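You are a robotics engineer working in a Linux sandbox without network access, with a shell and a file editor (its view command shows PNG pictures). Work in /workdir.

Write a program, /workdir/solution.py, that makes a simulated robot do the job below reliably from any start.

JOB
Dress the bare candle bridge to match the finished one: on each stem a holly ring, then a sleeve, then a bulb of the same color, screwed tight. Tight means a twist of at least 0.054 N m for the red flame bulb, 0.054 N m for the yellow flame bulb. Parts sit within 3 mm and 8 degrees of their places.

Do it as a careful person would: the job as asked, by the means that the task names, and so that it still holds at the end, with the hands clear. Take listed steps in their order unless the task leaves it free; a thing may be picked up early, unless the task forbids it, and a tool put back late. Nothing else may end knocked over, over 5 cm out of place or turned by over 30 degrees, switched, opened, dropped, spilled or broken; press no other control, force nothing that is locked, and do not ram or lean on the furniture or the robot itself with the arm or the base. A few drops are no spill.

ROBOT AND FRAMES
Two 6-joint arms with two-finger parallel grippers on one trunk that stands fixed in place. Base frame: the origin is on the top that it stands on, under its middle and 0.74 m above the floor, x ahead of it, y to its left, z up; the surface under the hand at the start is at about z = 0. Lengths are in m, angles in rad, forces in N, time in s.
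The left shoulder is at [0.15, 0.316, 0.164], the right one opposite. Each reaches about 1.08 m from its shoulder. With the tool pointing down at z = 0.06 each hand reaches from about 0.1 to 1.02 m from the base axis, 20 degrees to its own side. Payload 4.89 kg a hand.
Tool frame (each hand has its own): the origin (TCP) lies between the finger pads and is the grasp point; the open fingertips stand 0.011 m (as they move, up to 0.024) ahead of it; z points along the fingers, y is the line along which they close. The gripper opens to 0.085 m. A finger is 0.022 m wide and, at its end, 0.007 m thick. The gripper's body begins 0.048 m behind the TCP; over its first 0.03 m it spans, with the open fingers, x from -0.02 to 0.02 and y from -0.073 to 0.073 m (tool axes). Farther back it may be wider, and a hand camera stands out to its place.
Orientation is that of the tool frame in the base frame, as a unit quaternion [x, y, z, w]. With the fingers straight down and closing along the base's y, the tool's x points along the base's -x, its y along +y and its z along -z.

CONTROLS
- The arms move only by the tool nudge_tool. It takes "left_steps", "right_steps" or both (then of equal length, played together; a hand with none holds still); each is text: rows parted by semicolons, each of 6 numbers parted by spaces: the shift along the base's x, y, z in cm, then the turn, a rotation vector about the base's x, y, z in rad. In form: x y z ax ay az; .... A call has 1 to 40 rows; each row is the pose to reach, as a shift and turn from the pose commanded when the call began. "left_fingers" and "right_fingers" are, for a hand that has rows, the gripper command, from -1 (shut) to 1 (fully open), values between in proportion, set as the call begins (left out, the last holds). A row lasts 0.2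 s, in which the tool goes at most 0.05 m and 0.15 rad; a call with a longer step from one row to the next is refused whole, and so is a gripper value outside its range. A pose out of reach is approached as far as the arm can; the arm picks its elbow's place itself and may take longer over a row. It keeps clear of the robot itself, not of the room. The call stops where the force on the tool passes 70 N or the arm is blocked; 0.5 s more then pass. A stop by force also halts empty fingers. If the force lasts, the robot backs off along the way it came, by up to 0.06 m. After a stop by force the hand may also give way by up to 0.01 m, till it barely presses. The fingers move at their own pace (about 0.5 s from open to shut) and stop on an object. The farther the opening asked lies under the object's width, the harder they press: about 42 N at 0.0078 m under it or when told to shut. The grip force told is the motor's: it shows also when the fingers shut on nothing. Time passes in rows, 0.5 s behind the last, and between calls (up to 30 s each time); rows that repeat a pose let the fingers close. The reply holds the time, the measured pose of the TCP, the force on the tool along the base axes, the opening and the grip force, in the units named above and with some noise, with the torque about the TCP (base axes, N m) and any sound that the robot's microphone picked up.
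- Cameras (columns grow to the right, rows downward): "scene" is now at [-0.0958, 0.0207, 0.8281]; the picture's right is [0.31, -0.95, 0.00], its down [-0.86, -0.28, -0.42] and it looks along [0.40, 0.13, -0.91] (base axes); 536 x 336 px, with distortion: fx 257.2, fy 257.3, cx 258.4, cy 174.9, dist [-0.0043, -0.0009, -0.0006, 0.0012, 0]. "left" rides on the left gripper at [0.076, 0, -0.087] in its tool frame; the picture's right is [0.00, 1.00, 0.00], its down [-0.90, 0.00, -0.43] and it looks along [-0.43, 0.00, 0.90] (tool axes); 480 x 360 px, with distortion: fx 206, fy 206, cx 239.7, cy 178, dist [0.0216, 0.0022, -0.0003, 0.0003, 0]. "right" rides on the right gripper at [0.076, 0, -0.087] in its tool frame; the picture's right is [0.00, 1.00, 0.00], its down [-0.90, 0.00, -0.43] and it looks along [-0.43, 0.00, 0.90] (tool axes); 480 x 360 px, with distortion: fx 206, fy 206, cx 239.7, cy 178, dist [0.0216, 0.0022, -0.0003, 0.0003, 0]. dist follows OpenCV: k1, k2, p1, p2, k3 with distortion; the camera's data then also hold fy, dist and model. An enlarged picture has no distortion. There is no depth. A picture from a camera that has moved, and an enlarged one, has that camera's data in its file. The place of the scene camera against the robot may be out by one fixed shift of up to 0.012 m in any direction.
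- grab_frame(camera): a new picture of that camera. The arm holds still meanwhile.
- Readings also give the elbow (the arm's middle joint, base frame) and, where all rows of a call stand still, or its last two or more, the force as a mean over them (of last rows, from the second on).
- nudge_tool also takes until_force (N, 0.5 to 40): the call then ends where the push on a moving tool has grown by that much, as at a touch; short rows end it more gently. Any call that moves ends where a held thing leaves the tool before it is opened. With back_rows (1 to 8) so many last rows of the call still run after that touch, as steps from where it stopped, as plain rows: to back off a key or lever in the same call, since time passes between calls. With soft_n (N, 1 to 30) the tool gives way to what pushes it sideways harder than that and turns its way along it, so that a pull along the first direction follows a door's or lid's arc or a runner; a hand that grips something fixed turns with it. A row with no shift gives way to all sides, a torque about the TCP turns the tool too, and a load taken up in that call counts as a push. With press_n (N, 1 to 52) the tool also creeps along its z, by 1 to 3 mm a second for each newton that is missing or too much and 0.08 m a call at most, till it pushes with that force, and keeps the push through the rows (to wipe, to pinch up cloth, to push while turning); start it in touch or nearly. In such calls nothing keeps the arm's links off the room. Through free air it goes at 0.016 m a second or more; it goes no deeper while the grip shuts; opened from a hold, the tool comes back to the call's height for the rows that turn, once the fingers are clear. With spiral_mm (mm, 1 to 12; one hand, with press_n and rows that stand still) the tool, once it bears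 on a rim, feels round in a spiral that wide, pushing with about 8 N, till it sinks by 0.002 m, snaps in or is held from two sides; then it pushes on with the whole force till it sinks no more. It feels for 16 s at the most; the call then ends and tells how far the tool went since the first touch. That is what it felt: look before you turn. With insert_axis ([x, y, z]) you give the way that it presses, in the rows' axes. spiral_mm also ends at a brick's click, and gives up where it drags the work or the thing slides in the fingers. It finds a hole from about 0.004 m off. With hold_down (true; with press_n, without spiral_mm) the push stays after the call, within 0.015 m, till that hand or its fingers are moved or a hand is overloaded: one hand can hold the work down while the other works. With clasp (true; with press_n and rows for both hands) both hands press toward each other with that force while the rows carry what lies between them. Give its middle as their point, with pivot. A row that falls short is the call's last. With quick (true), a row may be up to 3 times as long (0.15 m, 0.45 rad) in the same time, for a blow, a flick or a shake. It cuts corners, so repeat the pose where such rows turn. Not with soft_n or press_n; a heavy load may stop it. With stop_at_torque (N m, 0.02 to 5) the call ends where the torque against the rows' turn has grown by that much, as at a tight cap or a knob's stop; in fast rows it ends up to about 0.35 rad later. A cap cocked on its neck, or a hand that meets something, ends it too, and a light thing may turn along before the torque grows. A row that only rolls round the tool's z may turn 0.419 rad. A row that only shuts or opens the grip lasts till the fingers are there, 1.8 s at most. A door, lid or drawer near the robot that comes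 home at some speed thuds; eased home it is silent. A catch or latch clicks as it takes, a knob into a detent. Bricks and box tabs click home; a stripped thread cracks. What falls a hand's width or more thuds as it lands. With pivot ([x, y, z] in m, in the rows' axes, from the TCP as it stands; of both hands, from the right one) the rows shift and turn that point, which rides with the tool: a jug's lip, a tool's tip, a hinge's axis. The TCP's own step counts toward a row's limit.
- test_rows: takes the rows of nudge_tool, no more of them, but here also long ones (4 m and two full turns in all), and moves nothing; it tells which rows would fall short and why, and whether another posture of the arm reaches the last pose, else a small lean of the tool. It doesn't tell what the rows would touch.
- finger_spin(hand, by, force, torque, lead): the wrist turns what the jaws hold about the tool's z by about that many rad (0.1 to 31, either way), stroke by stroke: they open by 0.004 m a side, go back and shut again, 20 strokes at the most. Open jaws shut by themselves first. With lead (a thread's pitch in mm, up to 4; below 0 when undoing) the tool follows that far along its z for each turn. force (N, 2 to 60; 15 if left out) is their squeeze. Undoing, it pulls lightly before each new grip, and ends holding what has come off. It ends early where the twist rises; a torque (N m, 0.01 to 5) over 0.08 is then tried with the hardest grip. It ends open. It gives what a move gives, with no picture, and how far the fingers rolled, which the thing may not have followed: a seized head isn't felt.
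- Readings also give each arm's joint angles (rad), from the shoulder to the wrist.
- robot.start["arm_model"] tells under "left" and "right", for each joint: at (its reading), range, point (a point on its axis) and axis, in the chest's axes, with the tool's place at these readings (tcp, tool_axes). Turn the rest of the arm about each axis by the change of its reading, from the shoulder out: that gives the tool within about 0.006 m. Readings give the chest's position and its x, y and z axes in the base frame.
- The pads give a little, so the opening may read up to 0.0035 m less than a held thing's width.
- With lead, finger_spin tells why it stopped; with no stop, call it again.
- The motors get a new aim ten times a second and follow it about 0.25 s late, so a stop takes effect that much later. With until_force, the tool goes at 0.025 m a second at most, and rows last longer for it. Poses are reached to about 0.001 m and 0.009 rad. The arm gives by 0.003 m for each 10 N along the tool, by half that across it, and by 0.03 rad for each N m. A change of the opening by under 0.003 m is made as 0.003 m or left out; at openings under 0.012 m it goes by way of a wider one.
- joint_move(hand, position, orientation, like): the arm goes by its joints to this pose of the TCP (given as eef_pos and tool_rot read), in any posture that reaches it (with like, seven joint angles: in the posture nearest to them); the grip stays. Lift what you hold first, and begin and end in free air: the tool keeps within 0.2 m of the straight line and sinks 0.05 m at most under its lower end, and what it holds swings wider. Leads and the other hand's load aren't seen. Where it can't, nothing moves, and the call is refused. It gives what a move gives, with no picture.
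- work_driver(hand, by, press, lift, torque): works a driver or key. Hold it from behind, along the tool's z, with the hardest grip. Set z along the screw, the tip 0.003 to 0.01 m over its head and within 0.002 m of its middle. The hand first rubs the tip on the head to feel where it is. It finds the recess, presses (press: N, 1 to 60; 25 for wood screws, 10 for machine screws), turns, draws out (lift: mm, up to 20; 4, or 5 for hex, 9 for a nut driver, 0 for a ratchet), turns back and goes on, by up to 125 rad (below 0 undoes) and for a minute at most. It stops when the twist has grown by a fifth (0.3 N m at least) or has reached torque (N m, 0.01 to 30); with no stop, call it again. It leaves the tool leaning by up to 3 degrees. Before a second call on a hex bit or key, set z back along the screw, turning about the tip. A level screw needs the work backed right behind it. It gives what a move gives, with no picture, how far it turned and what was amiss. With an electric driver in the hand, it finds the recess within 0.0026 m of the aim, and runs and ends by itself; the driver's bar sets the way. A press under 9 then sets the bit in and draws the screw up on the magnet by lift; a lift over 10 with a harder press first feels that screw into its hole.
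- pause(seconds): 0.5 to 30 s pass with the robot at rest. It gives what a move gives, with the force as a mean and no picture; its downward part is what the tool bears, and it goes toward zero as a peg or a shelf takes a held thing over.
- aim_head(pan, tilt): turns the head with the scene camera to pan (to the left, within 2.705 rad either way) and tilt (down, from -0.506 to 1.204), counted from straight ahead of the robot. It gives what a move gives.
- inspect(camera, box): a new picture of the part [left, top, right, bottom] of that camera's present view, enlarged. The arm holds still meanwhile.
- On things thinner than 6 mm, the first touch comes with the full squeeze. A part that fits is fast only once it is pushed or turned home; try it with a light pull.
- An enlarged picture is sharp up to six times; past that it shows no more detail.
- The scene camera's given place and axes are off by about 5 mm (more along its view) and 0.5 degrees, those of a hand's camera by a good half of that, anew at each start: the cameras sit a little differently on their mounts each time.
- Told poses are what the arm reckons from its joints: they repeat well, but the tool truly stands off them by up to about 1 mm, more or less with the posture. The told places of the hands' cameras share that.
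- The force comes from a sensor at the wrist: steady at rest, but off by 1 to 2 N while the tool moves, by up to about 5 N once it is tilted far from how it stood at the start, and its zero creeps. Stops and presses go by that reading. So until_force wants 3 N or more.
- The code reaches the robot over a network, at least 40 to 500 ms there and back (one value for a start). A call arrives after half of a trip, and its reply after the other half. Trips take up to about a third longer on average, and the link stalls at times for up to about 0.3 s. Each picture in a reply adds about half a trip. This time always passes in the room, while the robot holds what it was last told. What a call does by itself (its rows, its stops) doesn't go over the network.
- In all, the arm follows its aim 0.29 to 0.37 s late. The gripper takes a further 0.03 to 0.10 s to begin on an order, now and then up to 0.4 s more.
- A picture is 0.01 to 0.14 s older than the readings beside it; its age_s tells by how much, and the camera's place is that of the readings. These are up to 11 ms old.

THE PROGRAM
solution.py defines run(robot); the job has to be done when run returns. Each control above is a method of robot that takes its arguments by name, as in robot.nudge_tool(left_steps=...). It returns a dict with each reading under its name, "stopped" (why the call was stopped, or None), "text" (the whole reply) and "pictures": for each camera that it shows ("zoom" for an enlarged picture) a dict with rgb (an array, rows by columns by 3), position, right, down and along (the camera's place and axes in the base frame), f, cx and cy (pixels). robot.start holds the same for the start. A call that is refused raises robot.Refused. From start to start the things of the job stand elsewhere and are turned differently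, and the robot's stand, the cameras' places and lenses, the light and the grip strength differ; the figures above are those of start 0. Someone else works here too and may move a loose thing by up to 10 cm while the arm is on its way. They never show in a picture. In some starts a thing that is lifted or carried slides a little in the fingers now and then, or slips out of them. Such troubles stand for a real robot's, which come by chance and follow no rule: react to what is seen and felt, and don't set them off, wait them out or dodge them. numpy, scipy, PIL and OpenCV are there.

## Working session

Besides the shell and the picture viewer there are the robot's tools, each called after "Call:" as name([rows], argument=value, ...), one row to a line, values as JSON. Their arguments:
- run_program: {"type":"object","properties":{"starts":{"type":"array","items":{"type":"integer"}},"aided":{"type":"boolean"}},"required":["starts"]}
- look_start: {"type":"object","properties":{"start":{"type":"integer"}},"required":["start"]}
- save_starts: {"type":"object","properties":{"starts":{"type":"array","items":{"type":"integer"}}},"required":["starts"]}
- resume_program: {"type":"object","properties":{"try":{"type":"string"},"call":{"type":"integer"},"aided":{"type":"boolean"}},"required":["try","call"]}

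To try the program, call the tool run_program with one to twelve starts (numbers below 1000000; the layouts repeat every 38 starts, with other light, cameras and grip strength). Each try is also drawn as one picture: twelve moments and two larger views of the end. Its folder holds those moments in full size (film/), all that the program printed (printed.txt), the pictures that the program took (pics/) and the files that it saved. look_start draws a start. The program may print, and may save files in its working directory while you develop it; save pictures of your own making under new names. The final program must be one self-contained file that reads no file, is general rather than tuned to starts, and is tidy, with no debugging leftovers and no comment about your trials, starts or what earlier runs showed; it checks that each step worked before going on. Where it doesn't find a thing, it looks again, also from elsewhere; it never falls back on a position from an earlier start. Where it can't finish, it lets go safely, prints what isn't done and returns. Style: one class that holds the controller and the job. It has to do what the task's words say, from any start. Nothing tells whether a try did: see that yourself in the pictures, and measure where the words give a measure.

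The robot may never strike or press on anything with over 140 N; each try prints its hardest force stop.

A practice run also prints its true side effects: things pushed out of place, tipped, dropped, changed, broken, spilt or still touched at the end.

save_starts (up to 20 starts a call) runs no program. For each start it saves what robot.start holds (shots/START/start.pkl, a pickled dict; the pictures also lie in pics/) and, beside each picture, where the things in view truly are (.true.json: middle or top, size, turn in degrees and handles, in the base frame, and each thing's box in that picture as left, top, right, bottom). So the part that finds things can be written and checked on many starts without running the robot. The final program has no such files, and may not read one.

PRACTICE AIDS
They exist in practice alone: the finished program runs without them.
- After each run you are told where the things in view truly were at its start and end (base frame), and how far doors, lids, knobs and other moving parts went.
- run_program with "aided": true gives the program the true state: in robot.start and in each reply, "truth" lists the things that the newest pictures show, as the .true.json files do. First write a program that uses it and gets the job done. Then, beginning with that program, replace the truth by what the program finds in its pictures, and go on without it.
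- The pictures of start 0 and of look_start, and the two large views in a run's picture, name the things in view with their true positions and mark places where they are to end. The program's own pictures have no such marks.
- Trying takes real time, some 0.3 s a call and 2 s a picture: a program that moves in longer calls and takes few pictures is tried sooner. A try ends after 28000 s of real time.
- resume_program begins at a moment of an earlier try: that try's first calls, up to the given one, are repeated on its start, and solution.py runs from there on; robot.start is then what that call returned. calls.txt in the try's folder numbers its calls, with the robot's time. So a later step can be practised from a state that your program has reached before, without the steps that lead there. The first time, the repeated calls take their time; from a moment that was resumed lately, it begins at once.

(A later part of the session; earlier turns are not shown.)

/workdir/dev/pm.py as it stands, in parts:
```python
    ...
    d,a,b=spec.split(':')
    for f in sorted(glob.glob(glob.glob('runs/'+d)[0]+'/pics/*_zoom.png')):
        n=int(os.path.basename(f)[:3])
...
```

```bash
cd /workdir && sed -n 1,420p solution.py
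```

```text
"""Dress the bare candle bridge to match the finished one: rings, then sleeves, then bulbs."""
import re
from types import SimpleNamespace as Rec

import cv2
import numpy as np
from scipy.optimize import least_squares
from scipy.spatial.transform import Rotation

# ---------------------------------------------------------------- shapes of the things (m)

UP = np.array([0.0, 0.0, 1.0])
KINDS = ("ring", "sleeve", "bulb")
BRIDGE_SIZE = (0.25, 0.072, 0.024)
STEP_SIZE = (0.08, 0.072, 0.044)
BOARD_SIZE = (0.16, 0.054, 0.02)
STEM_OFFSETS = (-0.085, 0.0, 0.085)
STEM_FEET = (0.024, 0.044, 0.024)
STEM_TOPS = (0.097, 0.142, 0.097)
STEM_RADIUS = 0.009
SOCKET_BORE, SOCKET_RIM = 0.007, 0.0079
RING_RADIUS, RING_BORE, RING_HEIGHT = 0.025, 0.009, 0.012
BERRY_RADIUS, BERRY_CIRCLE, BERRY_HEIGHT = 0.0027, 0.0184, 0.013
SLEEVE_RADIUS, SLEEVE_BORE = 0.0117, 0.0089
SHORT, TALL = 0.06, 0.085
BULB_RADIUS, BULB_LENGTH, BULB_WAIST = 0.011, 0.057, 0.029
THREAD_START, THREAD_END, THREAD_ANGLE = 0.006, 0.0125, 6 * np.pi
# Profiles are (height from the lower end, radius).
THREAD = ((0.0, 0.0035), (0.0025, 0.0056), (0.013, 0.0056))
NECK = ((0.013, 0.0073), (0.017, 0.0083))
GLASS = ((0.017, 0.0083), (0.024, 0.011), (0.034, 0.011), (0.046, 0.0073), (0.057, 0.0018))


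def unit(v):
    return v / (np.linalg.norm(v, axis=-1, keepdims=True) + 1e-12)


def dot(a, b):
    return np.sum(a * b, axis=-1)


def level(angle):
    """The horizontal unit vector(s) at this heading."""
    return np.stack([np.cos(angle), np.sin(angle), np.zeros_like(angle)], -1)


def heading(v):
    return float(np.arctan2(v[1], v[0]))


def turn(vector):
    return Rotation.from_rotvec(vector).as_matrix()


def turn_between(a, b):
    """The smallest rotation that takes the unit vector a to b."""
    axis = np.cross(a, b)
    return turn(unit(axis) * np.arctan2(np.linalg.norm(axis), a @ b))


def tool_down(yaw, lean=0.0):
    """Tool axes with the camera behind the heading yaw and the fingers leaning toward it."""
    return turn(yaw * UP) @ turn([0, -lean, 0]) @ np.diag([-1.0, 1.0, -1.0])


def part(kind, foot, axis=UP, **more):
    """A round thing: foot is the middle of its lower end, axis points to its top, mark across."""
    length = {"ring": RING_HEIGHT, "sleeve": TALL, "bulb": BULB_LENGTH, "socket": 0.0}[kind]
    mark = unit(np.cross([0, 1.0, 0] if abs(axis[1]) < 0.9 else [1.0, 0, 0], axis))
    fields = {"length": length, "colour": None, "mark": mark, "gripped": False, "ends_known": True, **more}
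    return Rec(kind=kind, foot=np.array(foot, float), axis=np.array(axis, float), **fields)


def fixture(kind, pose, **more):
    """A board or a bridge at (x, y, yaw); fitted lists the kinds of part on each stem."""
    fields = {"fitted": [[], [], []], **more}
    return Rec(kind=kind, foot=np.array([pose[0], pose[1], 0.0]), yaw=pose[2], **fields)


def middle(thing):
    return thing.foot + thing.axis * thing.length / 2 if hasattr(thing, "axis") else thing.foot


def is_lying(thing):
    return abs(thing.axis[2]) < 0.7


def is_propped(thing):
    """Whether a lying part has one end raised, as on a board or a bridge."""
    return 0.1 < abs(thing.axis[2]) < 0.7


def is_upturned(thing):
    return thing.axis[2] < -0.7


def girth_radius(thing):
    return {"ring": RING_RADIUS, "sleeve": SLEEVE_RADIUS, "bulb": BULB_RADIUS}[thing.kind]


def stem_top(bridge, index):
    return bridge.foot + STEM_OFFSETS[index] * level(bridge.yaw) + STEM_TOPS[index] * UP


def seated(bridge, index, kind):
    """A part as it is to sit on one of the stems."""
    top = stem_top(bridge, index)
    foot = np.array([*top[:2], STEM_FEET[index]])
    if kind == "sleeve":
        return part(kind, foot + RING_HEIGHT * UP, length=(SHORT, TALL, SHORT)[index])
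    return part(kind, foot if kind == "ring" else top - THREAD_END * UP)


def hoop(thing, height, radius, count=48):
    """Points on a circle round a part's axis."""
    across = level(np.arange(count) * 2 * np.pi / count)[:, :2]
    across = across @ [thing.mark, np.cross(thing.axis, thing.mark)]
    return thing.foot + height * thing.axis + radius * across


def balls(centres, radius):
    centres = np.atleast_2d(centres)
    return np.column_stack([centres, np.broadcast_to(radius, len(centres))])


def rod_balls(start, end, radius, spacing=0.008):
    count = int(np.linalg.norm(np.subtract(end, start)) / spacing) + 2
    return balls(np.linspace(start, end, count), radius)


def slab_balls(thing, size, radius=0.005):
    """Balls that cover the top of a box standing on the table."""
    spans = [np.linspace(-1, 1, int(s / 0.011) + 1) * (s / 2 - 0.003) for s in size[:2]]
    along, across = (g.reshape(-1, 1) for g in np.meshgrid(*spans))
    top = thing.foot + (size[2] - 0.003) * UP
    return balls(top + along * level(thing.yaw) + across * level(thing.yaw + np.pi / 2), radius)


def thing_balls(thing):
    """A thing as rows of (x, y, z, radius), for clearance checks."""
    if thing.kind == "socket":
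        return balls(thing.foot, STEM_RADIUS)
    if thing.kind == "ring":
        return balls(hoop(thing, RING_HEIGHT / 2, RING_RADIUS - 0.007, 14), 0.0075)
    if thing.kind == "sleeve":
        ends = [thing.foot + s * thing.axis for s in (0.008, thing.length - 0.008)]
        return rod_balls(*ends, 0.0125)
    if thing.kind == "bulb":
        heights = np.array([0.005, 0.014, 0.024, 0.034, 0.044, 0.052])[:, None]
        return balls(thing.foot + heights * thing.axis, [0.006, 0.008, 0.011, 0.011, 0.008, 0.005])
    if thing.kind == "board":
        pegs = [thing.foot + s * level(thing.yaw) + 0.019 * UP for s in (-0.053, 0, 0.053)]
        return np.vstack([slab_balls(thing, BOARD_SIZE), balls(pegs, 0.008)])
    clouds = [slab_balls(thing, BRIDGE_SIZE), slab_balls(thing, STEP_SIZE)]
    for index, kinds in enumerate(thing.fitted):
        top = stem_top(thing, index)
        clouds.append(rod_balls([*top[:2], STEM_FEET[index]], top - 0.006 * UP, STEM_RADIUS))
        clouds += [thing_balls(seated(thing, index, kind)) for kind in kinds]
    return np.vstack(clouds)


def outline_balls(thing):
    """A thing as balls that also cover its sides, for what it hides in a picture."""
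    cloud = thing_balls(thing)
    low = cloud[cloud[:, 2] < 0.05]
    return np.vstack([cloud] + [low * [1, 1, share, 1] for share in (0.15, 0.55)])


def changed(thing, **fields):
    return Rec(**{**vars(thing), **fields})


def moved(thing, shift, axes=np.eye(3)):
    """A copy of a part, turned by axes and then shifted."""
    return changed(thing, foot=shift + axes @ thing.foot, axis=axes @ thing.axis, mark=axes @ thing.mark)


def turned(thing, axes):
    """A copy of a part, turned about its middle."""
    return moved(thing, middle(thing) - axes @ middle(thing), axes)


def flipped(thing):
    return turned(thing, turn(np.pi * thing.mark))


def distance_between(cloud, other):
    spans = np.linalg.norm(cloud[:, None, :3] - other[:, :3], axis=-1)
    return (spans - cloud[:, 3:] - other[:, 3]).min()


# ---------------------------------------------------------------- the arms

HANDS = ("left", "right")
OTHER = {"left": "right", "right": "left"}
SIDE = {"left": 1.0, "right": -1.0}
SHOULDER = {"left": np.array([0.06, 0.42, 0.164]), "right": np.array([0.06, -0.42, 0.164])}
UPPER_ARM, FOREARM, WRIST_OFFSET, WRIST_LINK, TOOL_LENGTH = 0.425, 0.392, 0.134, 0.1, 0.242
JOINT_LOW = np.array([-2.9, -1.55, 0.3, -1.05, 0.4, -2.9])
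JOINT_HIGH = np.array([2.9, 1.85, 2.82, 4.6, 2.74, 2.9])
JOINT_WEIGHTS = np.array([1.0, 1.0, 1.0, 0.6, 0.6, 0.4])
ROUTE_SPREAD = np.array([0.3, 0.3, 0.4, 0.4, 0.2, 0.3])
PARKED = np.array([-2.8, -0.2, 0.75, 0.55, np.pi / 2, 0.0])
ROW_SHIFT, ROW_TURN, ROW_JOINT = 0.047, 0.143, 0.2
YAWS = np.arange(24) * np.pi / 12
FULL_GAP = 0.085
TRAVEL_HEIGHT = 0.22
CAMERA_PLACE = np.array([0.0763, 0.0, -0.0864])
CAMERA_AXES = unit(np.array([[0, 1, 0], [-0.9028, 0, -0.43], [-0.43, 0, 0.9028]]))
TRUNK = np.vstack([
    rod_balls([0, 0, 0.1], [-0.14, 0, 0.8], 0.024, 0.02),
    balls([-0.11, 0, 0.85], 0.1),
    balls(0.034 * level(np.arange(12) * np.pi / 6) + 0.03 * UP, 0.02),
    balls([0, 0, 0.06], 0.04),
    rod_balls([-0.11, 0.015, 0.094], [0.065, 0.015, 0.094], 0.014, 0.014),
    rod_balls([-0.11, -0.015, 0.094], [0.065, -0.015, 0.094], 0.014, 0.014),
])


def arm_plane(hand, first_joint):
    """The direction in which an arm points, and the one toward its shoulder's side."""
    angle = -SIDE[hand] * first_joint
    return level(angle), SIDE[hand] * level(angle - np.pi / 2)


def inverse_kinematics(hand, place, axes):
    """Joint angles (nan where out of reach) for one tool pose or for an array of them."""
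    side, z = SIDE[hand], axes[..., 2]
    wrist = place - TOOL_LENGTH * z - SHOULDER[hand]
    with np.errstate(invalid="ignore"):
        q1 = (-side * np.arctan2(wrist[..., 1], wrist[..., 0])
              - np.arcsin(WRIST_OFFSET / np.hypot(wrist[..., 0], wrist[..., 1])))
        ahead, across = arm_plane(hand, q1)
        link = side * unit(np.cross(across, z))
        wrist = wrist - WRIST_LINK * link
        out, up = dot(wrist, ahead), wrist[..., 2]
        q3 = np.arccos((out**2 + up**2 - UPPER_ARM**2 - FOREARM**2) / (2 * UPPER_ARM * FOREARM))
        q2 = np.arctan2(out, up) - np.arctan2(FOREARM * np.sin(q3), UPPER_ARM + FOREARM * np.cos(q3))
        q4 = q2 + q3 + np.pi / 2 - np.arctan2(dot(link, ahead), link[..., 2])
        q4 = (q4 + 1.335) % (2 * np.pi) - 1.335
        q5 = np.arccos(np.clip(dot(across, z), -1, 1))
        q6 = -side * np.arctan2(dot(np.cross(-link, axes[..., 0]), z), dot(-link, axes[..., 0]))
    return np.stack([q1, q2, q3, q4, q5, q6], -1)


def forward_kinematics(hand, q):
    """The tool's pose, and the links as capsules (start, end, radius) from the base outward."""
    side, base = SIDE[hand], SHOULDER[hand]
    ahead, across = arm_plane(hand, q[..., 0])

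    def pitched(angle):
        return np.sin(angle)[..., None] * ahead + np.cos(angle)[..., None] * UP

    elbow = base + UPPER_ARM * pitched(q[..., 1])
    forearm_end = elbow + FOREARM * pitched(q[..., 1] + q[..., 2])
    link = pitched(q[..., 1] + q[..., 2] - q[..., 3] + np.pi / 2)
    wrist = forearm_end + WRIST_OFFSET * across + WRIST_LINK * link
    z = np.cos(q[..., 4:5]) * across + side * np.sin(q[..., 4:5]) * np.cross(link, across)
    x = -np.cos(q[..., 5:6]) * link + side * np.sin(q[..., 5:6]) * np.cross(z, link)
    column = base + 0 * across
    links = [
        (column - 0.14 * UP, column + 0.02 * UP, 0.06),
        (column + 0.038 * across, column + 0.158 * across, 0.06),
        (column + 0.138 * across, elbow + 0.138 * across, 0.05),
        (elbow + 0.027 * across, elbow + 0.147 * across, 0.055),
        (elbow + 0.007 * across, forearm_end + 0.007 * across, 0.04),
        (forearm_end - 0.013 * across, forearm_end + 0.127 * across, 0.042),
        (wrist - 0.12 * link, wrist, 0.042),
        (wrist - 0.02 * z, wrist + 0.09 * z, 0.042),
    ]
    return Rec(place=wrist + TOOL_LENGTH * z, axes=np.stack([x, np.cross(z, x), z], -1), links=links)


def fingertip(gap):
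    """How far the fingertips stand ahead of the TCP at this opening."""
    return 0.024 - 0.0572 * (1 - np.sqrt(1 - ((gap / 2 - 0.005) / 0.0572) ** 2))


def gripper_boxes(gap):
    """The gripper as boxes in the tool frame: their middles and half sizes."""
    tip, half, width = fingertip(gap), gap / 2, 0.064 + 0.009 * gap / FULL_GAP
    spans = [((-0.02, 0.02), (-width, width), (-0.1, -0.046)),
             ((-0.038, 0.038), (-0.042, 0.042), (-0.145, -0.078)),
             ((0.062, 0.1), (-0.015, 0.015), (-0.12, -0.079)),
             ((0.036, 0.07), (-0.006, 0.006), (-0.125, -0.098)),
             ((-0.056, -0.036), (-0.016, 0.016), (-0.13, -0.082))]
    for s in (1, -1):
        spans += [((-0.011, 0.011), (s * half, s * (half + 0.008)), (tip - 0.012, tip)),
                  ((-0.011, 0.011), (s * half, s * (half + 0.014)), (tip - 0.038, tip - 0.012)),
                  ((-0.018, 0.018), (s * half, s * (half + 0.032)), (tip - 0.07, tip - 0.038))]
    spans = np.array(spans)
    return spans.mean(-1), np.abs(np.diff(spans)[..., 0]) / 2


def arm_balls(hand, q):
    """A whole arm with its open gripper as balls."""
    arm = forward_kinematics(hand, q)
    hand_balls = balls([[0, 0, -0.09], [0, 0.04, -0.03], [0, -0.04, -0.03], [0.06, 0, -0.1]], 0.05)
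    hand_balls[:, :3] = arm.place + hand_balls[:, :3] @ arm.axes.T
    return np.vstack([hand_balls] + [rod_balls(*link, spacing=0.04) for link in arm.links])


def links_to_balls(links, cloud):
    """For each pose, the least distance from the capsules to balls (shared or one set per pose)."""
    least = np.inf
    for start, end, radius in links:
        span, offset = (end - start)[:, None], cloud[..., :3] - start[:, None]
        t = np.clip(dot(offset, span) / dot(span, span), 0, 1)[..., None]
        distance = np.linalg.norm(offset - t * span, axis=-1) - cloud[..., 3] - radius
        least = np.minimum(least, distance.min(-1))
    return least


def hand_to_balls(arm, gap, cloud, load=None):
    """For each pose, the least distance (up to 0.06) from the gripper and its load to balls."""
    local = (cloud[..., :3] - arm.place[:, None]) @ arm.axes
    radii = np.broadcast_to(cloud[..., 3], local.shape[:2])
    near = np.linalg.norm(local - [0, 0, -0.04], axis=-1) < radii + 0.18
    pose, local, radii = np.nonzero(near)[0], local[near][:, None], radii[near]
    middles, halves = gripper_boxes(gap)
    distance = np.linalg.norm(np.maximum(np.abs(local - middles) - halves, 0), axis=-1).min(-1)
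    if load is not None:
        to_load = np.linalg.norm(local - load[:, :3], axis=-1) - load[:, 3]
        distance = np.minimum(distance, to_load.min(-1))
    least = np.full(len(arm.place), 0.06)
    np.minimum.at(least, pose, distance - radii)
    return least


def clearance(hand, q, gap, scene, load=None):
    """For each row of joint angles, the room to the robot itself, to things and to the table.

    scene holds the things and the other arm as balls, the x of the wall, and joint angles at which
    the arm could not go on; load is a held thing as balls in the tool frame. The margins that the
    robot keeps from itself are taken off.
    """
    room = np.full((len(q), 3), -1.0)
    valid = np.all((q >= JOINT_LOW) & (q <= JOINT_HIGH), axis=-1)
    if not valid.any():
        return room
    arm = forward_kinematics(hand, q[valid])
    t = np.linspace(0, 1, 9)[:, None]
    own = np.concatenate([
        np.concatenate([a[:, None] + t * (b - a)[:, None], np.full((len(a), 9, 1), r)], -1)
        for a, b, r in arm.links[:3] + arm.links[4:6]], 1)
    column, inner, outer = own[:, :9], own[:, :27], own[:, 27:]
    middles, halves = gripper_boxes(gap)
    centres = arm.place[:, None] + middles @ arm.axes.transpose(0, 2, 1)
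    extents = halves @ np.abs(arm.axes).transpose(0, 2, 1)
    wrist_ends = np.stack([end for link in arm.links[4:] for end in link[:2]], 1)
    outward = dot(arm.links[7][0] - SHOULDER[hand], arm_plane(hand, q[valid, 0])[0])
    to_robot = [
        links_to_balls(arm.links[5:], inner) - 0.034,
        hand_to_balls(arm, gap, column, load) - 0.04,
        hand_to_balls(arm, gap, inner, load) - 0.03,
        hand_to_balls(arm, gap, outer, load) - 0.018,
        links_to_balls(arm.links[1:], scene.other_arm) - 0.045,
        hand_to_balls(arm, gap, scene.other_arm, load) - 0.04,
        links_to_balls(arm.links[1:], TRUNK) - 0.004,
        hand_to_balls(arm, gap, TRUNK, load) - 0.002,
        scene.wall - (centres + extents)[..., 0].max(-1),
        scene.wall - wrist_ends[..., 0].max(-1) - 0.045,
        outward - 0.08,
        # The shoulder turns at a fixed height, so it needs no travel margin over the things.
        links_to_balls(arm.links[1:2], scene.things) - 0.002,
    ] + [0.1 * (np.abs(q[valid] - dead_end).max(-1) - 0.2) for dead_end in scene.dead_ends]
    to_things = [
        links_to_balls(arm.links[4:], scene.things[::2]) - 0.012,
        hand_to_balls(arm, gap, scene.things, load),
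    ]
    lowest = (centres - extents)[..., 2]
    to_table = [lowest.min(-1), lowest[:, :5].min(-1) - 0.005, wrist_ends[..., 2].min(-1) - 0.06]
    if load is not None:
        heights = arm.place[:, None, 2] + arm.axes[:, 2] @ load[:, :3].T
        to_table.append((heights - load[:, 3]).min(-1))
    room[valid] = np.column_stack([np.min(r, axis=0) for r in (to_robot, to_things, to_table)])
    return room


def joint_path(hand, corners, step=1.0):
    """Joint angles along straight joint moves, spaced by step times the length of a fast row."""
    fine = np.vstack([np.linspace(a, b, 40, endpoint=False) for a, b in zip(corners, corners[1:])]
                     + [corners[-1]])
    arm = forward_kinematics(hand, fine)
    turns = Rotation.from_matrix(arm.axes[1:] @ arm.axes[:-1].transpose(0, 2, 1)).magnitude()
    lengths = np.max([np.linalg.norm(np.diff(arm.place, axis=0), axis=1) / ROW_SHIFT,
                      turns / ROW_TURN, np.abs(np.diff(fine, axis=0)).max(1) / ROW_JOINT], axis=0)
    done = np.concatenate([[0], np.cumsum(lengths + 1e-9)])
    marks = eased(done[-1] / step) * done[-1]
    return np.column_stack([np.interp(marks, done, q) for q in fine.T])


def eased(length):
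    """Fractions of a way of this many full steps, with shorter steps at both ends."""
    index = np.arange(int(np.ceil(length + 1.0)))
    steps = np.minimum(1.0, 0.5 * (1 + np.minimum(index, index[::-1])))
    return np.cumsum(steps) / steps.sum()


def straight_path(start, end, shift=ROW_SHIFT):
    """Places and axes along the straight way between two poses."""
    spin = Rotation.from_matrix(end[1] @ start[1].T).as_rotvec()
    length = max(np.linalg.norm(end[0] - start[0]) / shift, np.linalg.norm(spin) / ROW_TURN)
    t = eased(length)[:, None]
    return start[0] + t * (end[0] - start[0]), turn(t * spin) @ start[1]


def lifted(places, *heights):
    return [places + height * UP for height in heights]


def way_up(hand, q, room):
    """Joint angles straight up from these to the travel height, or as far as the robot allows."""
    arm, (to_robot, _, to_table) = forward_kinematics(hand, q), room(q[None])[0]
    lifts = np.arange(0.02, TRAVEL_HEIGHT - max(to_table, 0) + 0.019, 0.02)[:, None]
    way = inverse_kinematics(hand, arm.place + lifts * UP, np.tile(arm.axes, (len(lifts), 1, 1)))
    free = np.logical_and.accumulate(room(way)[:, 0] > min(to_robot, 0) - 0.002)
    return [q, *way[free]]
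```

Call:
run_program(starts=[4982,5405,5837,6261,6683,7103,7508,7938,8358,8777,9159,9591])

```text
start 4982: the program ran to its end; ended at 1008 s after 340 calls; force stops 0; side effects: none; picture: runs/044_start4982/film.png
truly, at the start (base frame, m): bare candle bridge middle [0.277, -0.044, 0.071], turned -170.0 degrees; holly ring middle [0.486, 0.331, 0.006], turned 53.0 degrees; short candle sleeve middle [0.582, 0.146, 0.03], turned 145.0 degrees; holly ring middle [0.141, 0.183, 0.006], turned 69.0 degrees; tall candle sleeve middle [0.248, 0.255, 0.011], turned 62.0 degrees; holly ring middle [0.192, 0.36, 0.006], turned 31.0 degrees; short candle sleeve middle [0.105, 0.032, 0.03], turned -121.0 degrees; red flame bulb middle [0.379, -0.3, 0.011], turned 78.0 degrees; yellow flame bulb middle [0.327, -0.147, 0.011], turned -133.0 degrees; red flame bulb middle [0.161, -0.16, 0.011], turned -43.0 degrees; finished candle bridge middle [0.61, -0.08, 0.093], turned -90.0 degrees; peg board middle [0.328, 0.156, 0.013], turned -76.0 degrees
truly, at the end (base frame, m): bare candle bridge middle [0.277, -0.046, 0.071], turned -169.0 degrees; holly ring middle [0.276, -0.045, 0.05], turned 23.0 degrees; short candle sleeve middle [0.36, -0.03, 0.066], turned 100.0 degrees; holly ring middle [0.193, -0.061, 0.03], turned -6.0 degrees; tall candle sleeve middle [0.277, -0.046, 0.099], turned 75.0 degrees; holly ring middle [0.361, -0.03, 0.03], turned 67.0 degrees; short candle sleeve middle [0.193, -0.061, 0.066], turned -61.0 degrees; red flame bulb middle [0.36, -0.03, 0.113], turned -74.0 degrees; yellow flame bulb middle [0.277, -0.046, 0.158], turned -55.0 degrees; red flame bulb middle [0.193, -0.061, 0.113], turned -115.0 degrees
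Trying again: the sleeve could not be made out in the fingers.
Trying again: the sleeve could not be made out in the fingers.
The bulb on stem 1 is tight at 0.12 N m.
The bulb on stem 2 is tight at 0.12 N m.
The bulb on stem 3 is tight at 0.28 N m.

start 5405: the program ran to its end; ended at 1038 s after 335 calls; force stops 0; side effects: none; picture: runs/044_start5405/film.png
truly, at the start (base frame, m): bare candle bridge middle [0.28, -0.13, 0.071], turned -90.0 degrees; holly ring middle [0.107, -0.041, 0.006], turned -154.0 degrees; short candle sleeve middle [0.317, 0.244, 0.011], turned -98.0 degrees; holly ring middle [0.286, 0.047, 0.006], turned 4.0 degrees; tall candle sleeve middle [0.109, 0.215, 0.043], turned -123.0 degrees; holly ring middle [0.097, -0.147, 0.006], turned 125.0 degrees; short candle sleeve middle [0.383, -0.092, 0.03], turned -90.0 degrees; red flame bulb middle [0.382, -0.229, 0.011], turned -40.0 degrees; yellow flame bulb middle [0.391, -0.157, 0.011], turned -175.0 degrees; red flame bulb middle [0.194, -0.066, 0.011], turned 41.0 degrees; finished candle bridge middle [0.56, -0.13, 0.093], turned -90.0 degrees; peg board middle [0.243, 0.186, 0.013], turned -95.0 degrees; bulb holder middle [0.26, -0.39, 0.01], turned -90.0 degrees
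truly, at the end (base frame, m): bare candle bridge middle [0.28, -0.132, 0.071], turned -90.0 degrees; holly ring middle [0.28, -0.217, 0.03], turned 116.0 degrees; short candle sleeve middle [0.281, -0.217, 0.066], turned 90.0 degrees; holly ring middle [0.28, -0.132, 0.05], turned 3.0 degrees; tall candle sleeve middle [0.28, -0.132, 0.099], turned -92.0 degrees; holly ring middle [0.279, -0.047, 0.03], turned -54.0 degrees; short candle sleeve middle [0.28, -0.046, 0.066], turned -57.0 degrees; red flame bulb middle [0.28, -0.217, 0.113], turned -118.0 degrees; yellow flame bulb middle [0.28, -0.132, 0.158], turned -86.0 degrees; red flame bulb middle [0.279, -0.047, 0.113], turned -180.0 degrees
The bulb on stem 1 is tight at 0.17 N m.
The bulb on stem 2 is tight at 0.15 N m.
The bulb on stem 3 is tight at 0.13 N m.

start 5837: the program ran to its end; ended at 963 s after 338 calls; force stops 0; side effects: none; picture: runs/044_start5837/film.png
truly, at the start (base frame, m): bare candle bridge middle [0.232, 0.032, 0.071], turned -88.0 degrees; holly ring middle [0.028, 0.251, 0.006], turned -103.0 degrees; short candle sleeve middle [0.094, 0.001, 0.03], turned -109.0 degrees; holly ring middle [0.424, 0.158, 0.006], turned 0.0 degrees; tall candle sleeve middle [0.32, 0.289, 0.011], turned -121.0 degrees; holly ring middle [0.021, 0.155, 0.006], turned 172.0 degrees; short candle sleeve middle [0.321, 0.431, 0.03], turned -128.0 degrees; red flame bulb middle [0.339, 0.148, 0.011], turned 98.0 degrees; yellow flame bulb middle [0.337, -0.009, 0.011], turned 149.0 degrees; red flame bulb middle [0.202, -0.37, 0.011], turned 153.0 degrees; finished candle bridge middle [0.51, 0.02, 0.093], turned -90.0 degrees; peg board middle [0.234, 0.307, 0.013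], turned -118.0 degrees
truly, at the end (base frame, m): bare candle bridge middle [0.232, 0.031, 0.071], turned -88.0 degrees; holly ring middle [0.232, 0.031, 0.05], turned -89.0 degrees; short candle sleeve middle [0.235, -0.054, 0.066], turned -94.0 degrees; holly ring middle [0.236, -0.054, 0.03], turned -179.0 degrees; tall candle sleeve middle [0.232, 0.031, 0.099], turned 89.0 degrees; holly ring middle [0.229, 0.116, 0.03], turned -68.0 degrees; short candle sleeve middle [0.229, 0.117, 0.066], turned -127.0 degrees; red flame bulb middle [0.235, -0.054, 0.113], turned -14.0 degrees; yellow flame bulb middle [0.232, 0.031, 0.158], turned -76.0 degrees; red flame bulb middle [0.229, 0.116, 0.113], turned -13.0 degrees
The bulb on stem 1 is tight at 0.12 N m.
The bulb on stem 2 is tight at 0.18 N m.
The bulb on stem 3 is tight at 0.15 N m.

start 6261: the program ran to its end; ended at 975 s after 366 calls; force stops 0; side effects: none; picture: runs/044_start6261/film.png
truly, at the start (base frame, m): bare candle bridge middle [0.286, -0.13, 0.071], turned -87.0 degrees; holly ring middle [0.091, -0.054, 0.006], turned -79.0 degrees; short candle sleeve middle [0.166, 0.109, 0.012], turned -99.0 degrees; holly ring middle [0.082, 0.162, 0.006], turned 166.0 degrees; tall candle sleeve middle [0.36, -0.065, 0.043], turned 6.0 degrees; holly ring middle [0.166, -0.116, 0.006], turned -172.0 degrees; short candle sleeve middle [0.005, 0.193, 0.03], turned 87.0 degrees; yellow flame bulb middle [0.396, -0.326, 0.011], turned 61.0 degrees; red flame bulb middle [0.411, -0.409, 0.011], turned -55.0 degrees; finished candle bridge middle [0.56, -0.13, 0.093], turned -90.0 degrees; bulb holder middle [0.26, -0.39, 0.01], turned -90.0 degrees; peg board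 middle [0.24, 0.147, 0.013], turned -103.0 degrees
truly, at the end (base frame, m): bare candle bridge middle [0.285, -0.128, 0.071], turned -86.0 degrees; holly ring middle [0.286, -0.129, 0.05], turned -48.0 degrees; short candle sleeve middle [0.28, -0.044, 0.066], turned -158.0 degrees; holly ring middle [0.29, -0.213, 0.03], turned 137.0 degrees; tall candle sleeve middle [0.286, -0.128, 0.099], turned 6.0 degrees; holly ring middle [0.28, -0.043, 0.03], turned 23.0 degrees; short candle sleeve middle [0.291, -0.213, 0.066], turned 117.0 degrees; red flame bulb middle [0.28, -0.044, 0.113], turned -75.0 degrees; yellow flame bulb middle [0.285, -0.128, 0.158], turned -41.0 degrees; red flame bulb middle [0.291, -0.213, 0.113], turned -12.0 degrees
The bulb on stem 1 is tight at 0.17 N m.
The bulb on stem 2 is tight at 0.13 N m.
The bulb on stem 3 is tight at 0.14 N m.

start 6683: the program ran to its end; ended at 941 s after 329 calls; force stops 0; side effects: none; picture: runs/044_start6683/film.png
truly, at the start (base frame, m): bare candle bridge middle [0.26, -0.115, 0.071], turned -134.0 degrees; short candle sleeve middle [0.22, 0.203, 0.03], turned 120.0 degrees; holly ring middle [0.38, 0.082, 0.006], turned 13.0 degrees; tall candle sleeve middle [0.293, 0.302, 0.011], turned -73.0 degrees; holly ring middle [0.377, 0.328, 0.006], turned -135.0 degrees; short candle sleeve middle [0.127, 0.156, 0.03], turned 78.0 degrees; red flame bulb middle [0.423, -0.188, 0.011], turned -83.0 degrees; yellow flame bulb middle [0.363, -0.286, 0.011], turned 67.0 degrees; red flame bulb middle [0.292, -0.32, 0.011], turned 179.0 degrees; finished candle bridge middle [0.51, -0.08, 0.093], turned -90.0 degrees
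truly, at the end (base frame, m): bare candle bridge middle [0.26, -0.115, 0.071], turned -134.0 degrees; holly ring middle [0.202, -0.176, 0.03], turned 1.0 degrees; short candle sleeve middle [0.201, -0.176, 0.066], turned 91.0 degrees; holly ring middle [0.261, -0.114, 0.05], turned 9.0 degrees; tall candle sleeve middle [0.261, -0.115, 0.099], turned -114.0 degrees; holly ring middle [0.32, -0.054, 0.03], turned -106.0 degrees; short candle sleeve middle [0.319, -0.054, 0.066], turned 109.0 degrees; red flame bulb middle [0.201, -0.176, 0.113], turned -46.0 degrees; yellow flame bulb middle [0.26, -0.115, 0.158], turned -75.0 degrees; red flame bulb middle [0.32, -0.054, 0.113], turned -62.0 degrees
The bulb on stem 1 is tight at 0.17 N m.
The bulb on stem 3 is tight at 0.23 N m.
The bulb on stem 2 is tight at 0.13 N m.

start 7103: the program ran to its end; ended at 1026 s after 361 calls; force stops 0; side effects: none; picture: runs/044_start7103/film.png
truly, at the start (base frame, m): bare candle bridge middle [0.301, 0.033, 0.071], turned -87.0 degrees; holly ring middle [0.285, 0.427, 0.006], turned 24.0 degrees; short candle sleeve middle [0.38, -0.043, 0.03], turned -37.0 degrees; holly ring middle [0.344, 0.252, 0.006], turned -100.0 degrees; tall candle sleeve middle [0.408, 0.148, 0.012], turned 162.0 degrees; holly ring middle [0.487, 0.013, 0.006], turned 157.0 degrees; short candle sleeve middle [0.197, 0.192, 0.03], turned -86.0 degrees; red flame bulb middle [0.462, 0.047, 0.011], turned 82.0 degrees; yellow flame bulb middle [0.193, -0.215, 0.011], turned 49.0 degrees; red flame bulb middle [0.223, -0.414, 0.011], turned -169.0 degrees; finished candle bridge middle [0.61, 0.02, 0.093], turned -90.0 degrees; peg board middle [0.431, 0.279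, 0.013], turned -87.0 degrees; bulb holder middle [0.31, -0.24, 0.01], turned -90.0 degrees
truly, at the end (base frame, m): bare candle bridge middle [0.301, 0.032, 0.071], turned -87.0 degrees; holly ring middle [0.306, -0.053, 0.03], turned -96.0 degrees; short candle sleeve middle [0.297, 0.117, 0.066], turned -68.0 degrees; holly ring middle [0.296, 0.117, 0.03], turned -27.0 degrees; tall candle sleeve middle [0.302, 0.033, 0.099], turned 7.0 degrees; holly ring middle [0.301, 0.033, 0.05], turned 142.0 degrees; short candle sleeve middle [0.306, -0.052, 0.066], turned -56.0 degrees; red flame bulb middle [0.306, -0.052, 0.113], turned -23.0 degrees; yellow flame bulb middle [0.301, 0.032, 0.158], turned -105.0 degrees; red flame bulb middle [0.297, 0.117, 0.113], turned -37.0 degrees
The bulb on stem 1 is tight at 0.16 N m.
Trying again: the bulb is no longer where it was.
Trying again: the bulb is no longer where it was.
The bulb on stem 3 is tight at 0.13 N m.
The bulb on stem 2 is tight at 0.21 N m.

start 7508: the program ran to its end; ended at 1007 s after 353 calls; force stops 0; side effects: none; picture: runs/044_start7508/film.png
truly, at the start (base frame, m): bare candle bridge middle [0.424, -0.199, 0.071], turned 85.0 degrees; holly ring middle [0.265, 0.219, 0.006], turned 109.0 degrees; short candle sleeve middle [0.289, 0.069, 0.03], turned 147.0 degrees; holly ring middle [0.389, -0.024, 0.006], turned -107.0 degrees; tall candle sleeve middle [0.329, -0.089, 0.043], turned -17.0 degrees; holly ring middle [0.175, 0.147, 0.006], turned 139.0 degrees; short candle sleeve middle [0.362, 0.25, 0.04], turned -30.0 degrees; red flame bulb middle [0.278, -0.23, 0.011], turned 167.0 degrees; red flame bulb middle [0.191, -0.031, 0.011], turned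 -135.0 degrees; bulb holder middle [0.31, -0.34, 0.01], turned -90.0 degrees; finished candle bridge middle [0.61, -0.08, 0.093], turned -90.0 degrees; peg board middle [0.386, 0.201, 0.013], turned -65.0 degrees
truly, at the end (base frame, m): bare candle bridge middle [0.423, -0.199, 0.071], turned 85.0 degrees; holly ring middle [0.415, -0.284, 0.03], turned 33.0 degrees; short candle sleeve middle [0.415, -0.284, 0.066], turned 27.0 degrees; holly ring middle [0.424, -0.2, 0.05], turned -107.0 degrees; tall candle sleeve middle [0.423, -0.2, 0.099], turned -62.0 degrees; holly ring middle [0.431, -0.115, 0.03], turned -56.0 degrees; short candle sleeve middle [0.431, -0.115, 0.066], turned -135.0 degrees; red flame bulb middle [0.431, -0.115, 0.113], turned -13.0 degrees; yellow flame bulb middle [0.423, -0.199, 0.158], turned -127.0 degrees; red flame bulb middle [0.415, -0.284, 0.113], turned 134.0 degrees
The bulb on stem 1 is tight at 0.13 N m.
The bulb on stem 3 is tight at 0.15 N m.
The bulb on stem 2 is tight at 0.15 N m.

start 7938: the program ran to its end; ended at 860 s after 310 calls; force stops 0; side effects: none; picture: runs/044_start7938/film.png
truly, at the start (base frame, m): bare candle bridge middle [0.278, -0.032, 0.071], turned 176.0 degrees; holly ring middle [0.372, 0.406, 0.006], turned -152.0 degrees; short candle sleeve middle [0.261, 0.069, 0.03], turned -145.0 degrees; holly ring middle [0.098, 0.23, 0.006], turned 179.0 degrees; tall candle sleeve middle [0.216, 0.235, 0.043], turned -160.0 degrees; holly ring middle [0.109, 0.154, 0.006], turned -122.0 degrees; short candle sleeve middle [0.375, 0.152, 0.03], turned -168.0 degrees; red flame bulb middle [0.089, -0.148, 0.011], turned -105.0 degrees; yellow flame bulb middle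 [0.35, -0.229, 0.011], turned -19.0 degrees; red flame bulb middle [-0.009, -0.141, 0.011], turned -48.0 degrees; finished candle bridge middle [0.51, 0.02, 0.093], turned -90.0 degrees; peg board middle [0.28, 0.28, 0.013], turned -90.0 degrees
truly, at the end (base frame, m): bare candle bridge middle [0.278, -0.031, 0.071], turned 176.0 degrees; holly ring middle [0.278, -0.03, 0.05], turned 135.0 degrees; short candle sleeve middle [0.363, -0.036, 0.066], turned -134.0 degrees; holly ring middle [0.193, -0.025, 0.03], turned 27.0 degrees; tall candle sleeve middle [0.278, -0.031, 0.099], turned -100.0 degrees; holly ring middle [0.363, -0.036, 0.03], turned -122.0 degrees; short candle sleeve middle [0.193, -0.025, 0.066], turned 87.0 degrees; red flame bulb middle [0.193, -0.025, 0.113], turned 61.0 degrees; yellow flame bulb middle [0.278, -0.031, 0.158], turned -43.0 degrees; red flame bulb middle [0.363, -0.037, 0.113], turned -71.0 degrees
The bulb on stem 1 is tight at 0.22 N m.
The bulb on stem 3 is tight at 0.12 N m.
The bulb on stem 2 is tight at 0.18 N m.

start 8358: the program ran to its end; ended at 858 s after 310 calls; force stops 0; side effects: none; picture: runs/044_start8358/film.png
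truly, at the start (base frame, m): bare candle bridge middle [0.423, -0.074, 0.071], turned -152.0 degrees; holly ring middle [0.167, 0.212, 0.006], turned -119.0 degrees; short candle sleeve middle [0.466, 0.094, 0.03], turned 31.0 degrees; holly ring middle [0.235, 0.112, 0.006], turned 80.0 degrees; tall candle sleeve middle [0.256, 0.226, 0.043], turned -80.0 degrees; holly ring middle [0.466, 0.221, 0.006], turned -178.0 degrees; short candle sleeve middle [0.261, -0.082, 0.03], turned 47.0 degrees; red flame bulb middle [0.404, -0.326, 0.011], turned -149.0 degrees; yellow flame bulb middle [0.43, -0.223, 0.011], turned -19.0 degrees; red flame bulb middle [0.18, -0.01, 0.011], turned 122.0 degrees; finished candle bridge middle [0.61, -0.08, 0.093], turned -90.0 degrees; bulb holder middle [0.31, -0.34, 0.01], turned -90.0 degrees; peg board middle [0.38, 0.18, 0.013], turned -90.0 degrees
truly, at the end (base frame, m): bare candle bridge middle [0.422, -0.073, 0.071], turned -152.0 degrees; holly ring middle [0.347, -0.113, 0.03], turned -148.0 degrees; short candle sleeve middle [0.347, -0.113, 0.066], turned -14.0 degrees; holly ring middle [0.497, -0.033, 0.03], turned -146.0 degrees; tall candle sleeve middle [0.422, -0.073, 0.099], turned -19.0 degrees; holly ring middle [0.422, -0.073, 0.05], turned -178.0 degrees; short candle sleeve middle [0.498, -0.033, 0.066], turned -149.0 degrees; red flame bulb middle [0.497, -0.033, 0.113], turned 91.0 degrees; yellow flame bulb middle [0.422, -0.073, 0.158], turned -12.0 degrees; red flame bulb middle [0.347, -0.113, 0.113], turned 77.0 degrees
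The bulb on stem 1 is tight at 0.24 N m.
The bulb on stem 3 is tight at 0.18 N m.
The bulb on stem 2 is tight at 0.18 N m.

start 8777: the program ran to its end; ended at 1004 s after 363 calls; force stops 0; side effects: none; picture: runs/044_start8777/film.png
truly, at the start (base frame, m): bare candle bridge middle [0.322, -0.055, 0.071], turned -84.0 degrees; holly ring middle [0.118, 0.227, 0.006], turned 154.0 degrees; short candle sleeve middle [0.226, -0.009, 0.03], turned 87.0 degrees; holly ring middle [0.492, 0.027, 0.006], turned -179.0 degrees; tall candle sleeve middle [0.368, 0.284, 0.043], turned -136.0 degrees; holly ring middle [0.477, -0.056, 0.006], turned 122.0 degrees; short candle sleeve middle [0.298, 0.318, 0.03], turned 75.0 degrees; red flame bulb middle [0.195, -0.33, 0.011], turned -95.0 degrees; yellow flame bulb middle [0.408, -0.314, 0.011], turned 60.0 degrees; finished candle bridge middle [0.61, -0.08, 0.093], turned -90.0 degrees; peg board middle [0.38, 0.18, 0.013], turned -90.0 degrees; bulb holder middle [0.31, -0.34, 0.01], turned -90.0 degrees
truly, at the end (base frame, m): bare candle bridge middle [0.322, -0.057, 0.071], turned -84.0 degrees; holly ring middle [0.323, -0.057, 0.05], turned 154.0 degrees; short candle sleeve middle [0.314, 0.028, 0.066], turned 179.0 degrees; holly ring middle [0.313, 0.027, 0.03], turned -44.0 degrees; tall candle sleeve middle [0.323, -0.057, 0.099], turned -106.0 degrees; holly ring middle [0.332, -0.142, 0.03], turned 91.0 degrees; short candle sleeve middle [0.332, -0.141, 0.066], turned 30.0 degrees; red flame bulb middle [0.331, -0.141, 0.113], turned -26.0 degrees; yellow flame bulb middle [0.322, -0.057, 0.158], turned -85.0 degrees; red flame bulb middle [0.313, 0.028,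 0.113], turned -44.0 degrees
Trying again: the fingers did not get hold of the ring.
Trying again: the ring is no longer where it was.
The bulb on stem 1 is tight at 0.21 N m.
The bulb on stem 3 is tight at 0.22 N m.
The bulb on stem 2 is tight at 0.15 N m.

start 9159: the program ran to its end; ended at 1038 s after 319 calls; force stops 0; side effects: none; picture: runs/044_start9159/film.png
truly, at the start (base frame, m): bare candle bridge middle [0.24, -0.019, 0.071], turned -144.0 degrees; holly ring middle [0.292, 0.186, 0.006], turned -76.0 degrees; short candle sleeve middle [0.134, 0.224, 0.03], turned -53.0 degrees; holly ring middle [0.474, 0.351, 0.006], turned -20.0 degrees; tall candle sleeve middle [0.308, 0.346, 0.043], turned -126.0 degrees; holly ring middle [0.458, -0.023, 0.006], turned 164.0 degrees; short candle sleeve middle [0.523, 0.072, 0.03], turned -21.0 degrees; red flame bulb middle [0.096, -0.235, 0.011], turned 99.0 degrees; yellow flame bulb middle [0.376, -0.117, 0.011], turned 92.0 degrees; red flame bulb middle [0.275, -0.177, 0.011], turned 160.0 degrees; finished candle bridge middle [0.61, -0.03, 0.093], turned -90.0 degrees; bulb holder middle [0.31, -0.29, 0.01], turned -90.0 degrees
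truly, at the end (base frame, m): bare candle bridge middle [0.24, -0.019, 0.071], turned -145.0 degrees; holly ring middle [0.309, 0.03, 0.03], turned 45.0 degrees; short candle sleeve middle [0.309, 0.031, 0.066], turned -43.0 degrees; holly ring middle [0.17, -0.068, 0.03], turned -171.0 degrees; tall candle sleeve middle [0.24, -0.019, 0.099], turned -103.0 degrees; holly ring middle [0.241, -0.019, 0.05], turned 134.0 degrees; short candle sleeve middle [0.171, -0.069, 0.066], turned -48.0 degrees; red flame bulb middle [0.309, 0.03, 0.113], turned -104.0 degrees; yellow flame bulb middle [0.24, -0.019, 0.158], turned -45.0 degrees; red flame bulb middle [0.171, -0.068, 0.113], turned -102.0 degrees
Trying again: the ring is no longer where it was.
Trying again: the ring is no longer where it was.
The bulb on stem 1 is tight at 0.24 N m.
The bulb on stem 2 is tight at 0.14 N m.
The bulb on stem 3 is tight at 0.13 N m.

start 9591: the program ran to its end; ended at 1036 s after 350 calls; force stops 0; side effects: none; picture: runs/044_start9591/film.png
truly, at the start (base frame, m): bare candle bridge middle [0.23, -0.024, 0.071], turned 178.0 degrees; holly ring middle [0.238, 0.41, 0.006], turned 0.0 degrees; short candle sleeve middle [0.074, 0.105, 0.03], turned -110.0 degrees; holly ring middle [0.417, 0.02, 0.006], turned -93.0 degrees; tall candle sleeve middle [0.243, 0.154, 0.043], turned 52.0 degrees; holly ring middle [0.205, 0.27, 0.006], turned -109.0 degrees; short candle sleeve middle [0.504, 0.183, 0.03], turned 100.0 degrees; red flame bulb middle [0.1, -0.18, 0.011], turned 161.0 degrees; yellow flame bulb middle [0.374, -0.163, 0.011], turned 11.0 degrees; red flame bulb middle [0.354, -0.097, 0.011], turned -95.0 degrees; finished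 candle bridge middle [0.51, 0.02, 0.093], turned -90.0 degrees; peg board middle [0.28, 0.28, 0.013], turned -90.0 degrees
truly, at the end (base frame, m): bare candle bridge middle [0.23, -0.023, 0.071], turned 178.0 degrees; holly ring middle [0.314, -0.027, 0.03], turned 58.0 degrees; short candle sleeve middle [0.145, -0.02, 0.066], turned -19.0 degrees; holly ring middle [0.145, -0.02, 0.03], turned 57.0 degrees; tall candle sleeve middle [0.23, -0.024, 0.099], turned 96.0 degrees; holly ring middle [0.23, -0.024, 0.05], turned -108.0 degrees; short candle sleeve middle [0.314, -0.027, 0.066], turned 71.0 degrees; red flame bulb middle [0.315, -0.027, 0.113], turned -89.0 degrees; yellow flame bulb middle [0.23, -0.023, 0.158], turned -102.0 degrees; red flame bulb middle [0.145, -0.02, 0.113], turned -118.0 degrees
Trying again: the fingers did not get hold of the ring.
Trying again: the ring is no longer where it was.
The bulb on stem 1 is tight at 0.19 N m.
The bulb on stem 3 is tight at 0.18 N m.
The bulb on stem 2 is tight at 0.18 N m.
```

```bash
cd /workdir && cat dev/pm.py; for s in 4982 5405 5837 6261 6683 7103 7508; do echo "== $s"; ls runs/044_start$s/pics/*_zoom.png | sed 's/.*\///; s/_zoom.png//' | tr '\n' ' '; echo; done; head -c 1500 runs/044_start4982/calls.txt
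```

```text
import sys,glob,cv2,numpy as np,os
ims=[]
for spec in sys.argv[1:]:
    d,a,b=spec.split(':')
    for f in sorted(glob.glob(glob.glob('runs/'+d)[0]+'/pics/*_zoom.png')):
        n=int(os.path.basename(f)[:3])
        if int(a)<=n<=int(b):
            im=cv2.resize(cv2.imread(f),(228,171),interpolation=cv2.INTER_AREA)
            cv2.putText(im,str(n),(3,14),0,0.5,(255,0,255),1); ims.append(im)
while len(ims)%7: ims.append(np.zeros((171,228,3),'u1'))
cv2.imwrite('dev/m.png',np.vstack([np.hstack(ims[i:i+7]) for i in range(0,len(ims),7)]))
== 4982
004 007 009 012 014 019 021 024 026 029 032 033 034 037 038 039 042 043 044 047 048 049 054 055 056 059 060 061 064 065 066 069 070 071 074 075 077 086 087 097 099 100 103 111 112 122 124 125 128 136 137 146 148 149 152 160 161 170 176 177 179 187 194 195 197 205 207 209 216 217 219 227 228 237 239 240 242 250 251 259 262 263 265 273 274 283 303 304 308 315 316 326 347 348 350 358 359 368 
== 5405
004 007 010 015 018 023 025 028 033 036 039 040 041 044 045 046 049 050 051 053 054 055 061 062 063 066 067 068 070 071 072 075 076 077 080 081 083 092 093 102 105 106 108 117 118 127 129 130 133 141 142 151 157 158 161 169 175 176 179 186 187 196 198 199 202 209 210 219 221 222 224 232 233 242 244 245 247 255 256 266 281 282 286 293 294 304 342 343 345 352 353 363 
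== 5837
004 007 010 015 018 023 025 028 033 036 039 040 041 043 045 046 049 050 051 053 054 055 060 061 062 065 066 067 069 070 071 074 075 076 078 079 082 090 091 101 103 104 107 115 116 125 127 128 131 139 140 149 151 152 154 162 163 172 175 176 178 186 187 195 198 199 201 209 215 216 218 226 227 236 238 239 241 249 250 260 288 289 291 299 300 309 343 344 346 353 354 364 
== 6261
004 007 010 015 018 023 025 028 033 036 039 040 041 043 045 046 049 050 051 053 054 055 061 062 063 065 066 067 070 071 072 074 075 076 079 080 082 091 092 101 104 105 107 116 117 126 128 129 132 140 141 150 152 153 156 164 165 174 176 177 179 187 194 195 197 205 206 215 217 218 220 228 229 237 240 241 243 251 252 261 295 296 299 307 308 315 316 326 350 351 354 361 370 371 373 380 381 391 
== 6683
004 007 010 015 018 023 025 028 033 036 039 040 041 043 045 046 049 050 051 053 054 055 060 061 062 065 066 067 069 070 071 074 075 076 078 079 082 091 092 101 104 105 107 115 116 126 128 129 131 139 140 150 152 153 155 163 164 173 176 177 179 187 188 196 202 203 206 214 220 221 223 231 232 241 243 244 246 254 255 265 293 294 296 304 305 314 335 336 338 346 347 356 
== 7103
004 007 010 015 018 023 025 028 033 036 039 040 041 044 045 046 049 050 051 053 055 056 061 062 063 066 067 068 070 071 072 075 076 077 079 080 083 092 093 102 105 106 108 116 117 127 129 130 133 141 142 151 153 154 157 164 165 174 177 178 180 188 195 196 198 206 207 215 218 219 221 228 229 238 240 241 244 251 252 262 286 287 289 291 293 294 297 304 305 315 356 357 359 366 367 376 377 384 385 394 
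== 7508
004 007 010 015 018 023 025 028 033 036 039 040 041 044 045 046 048 049 050 053 054 055 061 062 063 066 067 068 070 071 072 075 076 077 079 080 083 092 093 102 105 106 108 117 118 127 129 130 133 141 142 151 153 154 157 165 166 174 177 178 180 188 189 198 200 201 203 211 212 221 223 224 226 234 235 246 278 279 281 289 295 296 298 306 307 316 339 340 342 350 359 360 362 369 370 379 
1 7.2 s nudge_tool
2 10.8 s nudge_tool
3 11.2 s inspect
4 13.9 s nudge_tool
5 14.3 s inspect
6 16.9 s nudge_tool
7 17.4 s inspect
8 20.2 s nudge_tool
9 20.6 s inspect
10 23.2 s nudge_tool
11 23.7 s inspect
12 29.3 s nudge_tool
13 35.5 s nudge_tool
14 35.9 s inspect
15 38.6 s nudge_tool
16 39.0 s inspect
17 41.7 s nudge_tool
18 42.1 s inspect
19 45.0 s nudge_tool
20 45.4 s inspect
21 48.1 s nudge_tool
22 48.5 s inspect
23 59.7 s nudge_tool
24 60.1 s inspect
25 60.9 s inspect
26 61.6 s inspect
27 65.4 s nudge_tool
28 65.8 s inspect
29 66.5 s inspect
30 67.3 s inspect
31 71.9 s nudge_tool
32 72.3 s inspect
33 73.0 s inspect
34 73.8 s inspect
35 81.5 s nudge_tool
36 81.8 s inspect
37 82.6 s inspect
38 83.4 s inspect
39 92.0 s nudge_tool
40 100.1 s nudge_tool
41 100.6 s inspect
42 101.3 s inspect
43 102.1 s inspect
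44 106.4 s nudge_tool
45 106.8 s inspect
46 107.6 s inspect
47 108.3 s inspect
48 117.4 s nudge_tool
49 117.8 s inspect
50 118.5 s inspect
51 119.3 s inspect
52 123.9 s nudge_tool
53 124.3 s inspect
54 125.1 s inspect
55 125.8 s inspect
56 130.7 s nudge_tool
57 131.1 s inspect
58 132.3 s inspect
59 136.5 s nudge_tool
60 136.9 s inspect
61 139.9 s nudge_tool
62 141.7 s nudge_tool
63 143.7 s nudge_tool
64 145.5 s nudge_tool
65 147.1 s nudge_tool
66 152.4 s nudge_tool
67 152.8 s inspect
68 153.6 s inspect
69 155.9 s nudge_tool
70 158.0 s nudge_tool
71 161.0 s nudge_tool
72 164.7 s nudge_tool
73 167.0 s nudge_tool
74 169.0 s nudge_tool
75 171.0 s nudge_tool
76 171.4 s inspe
```

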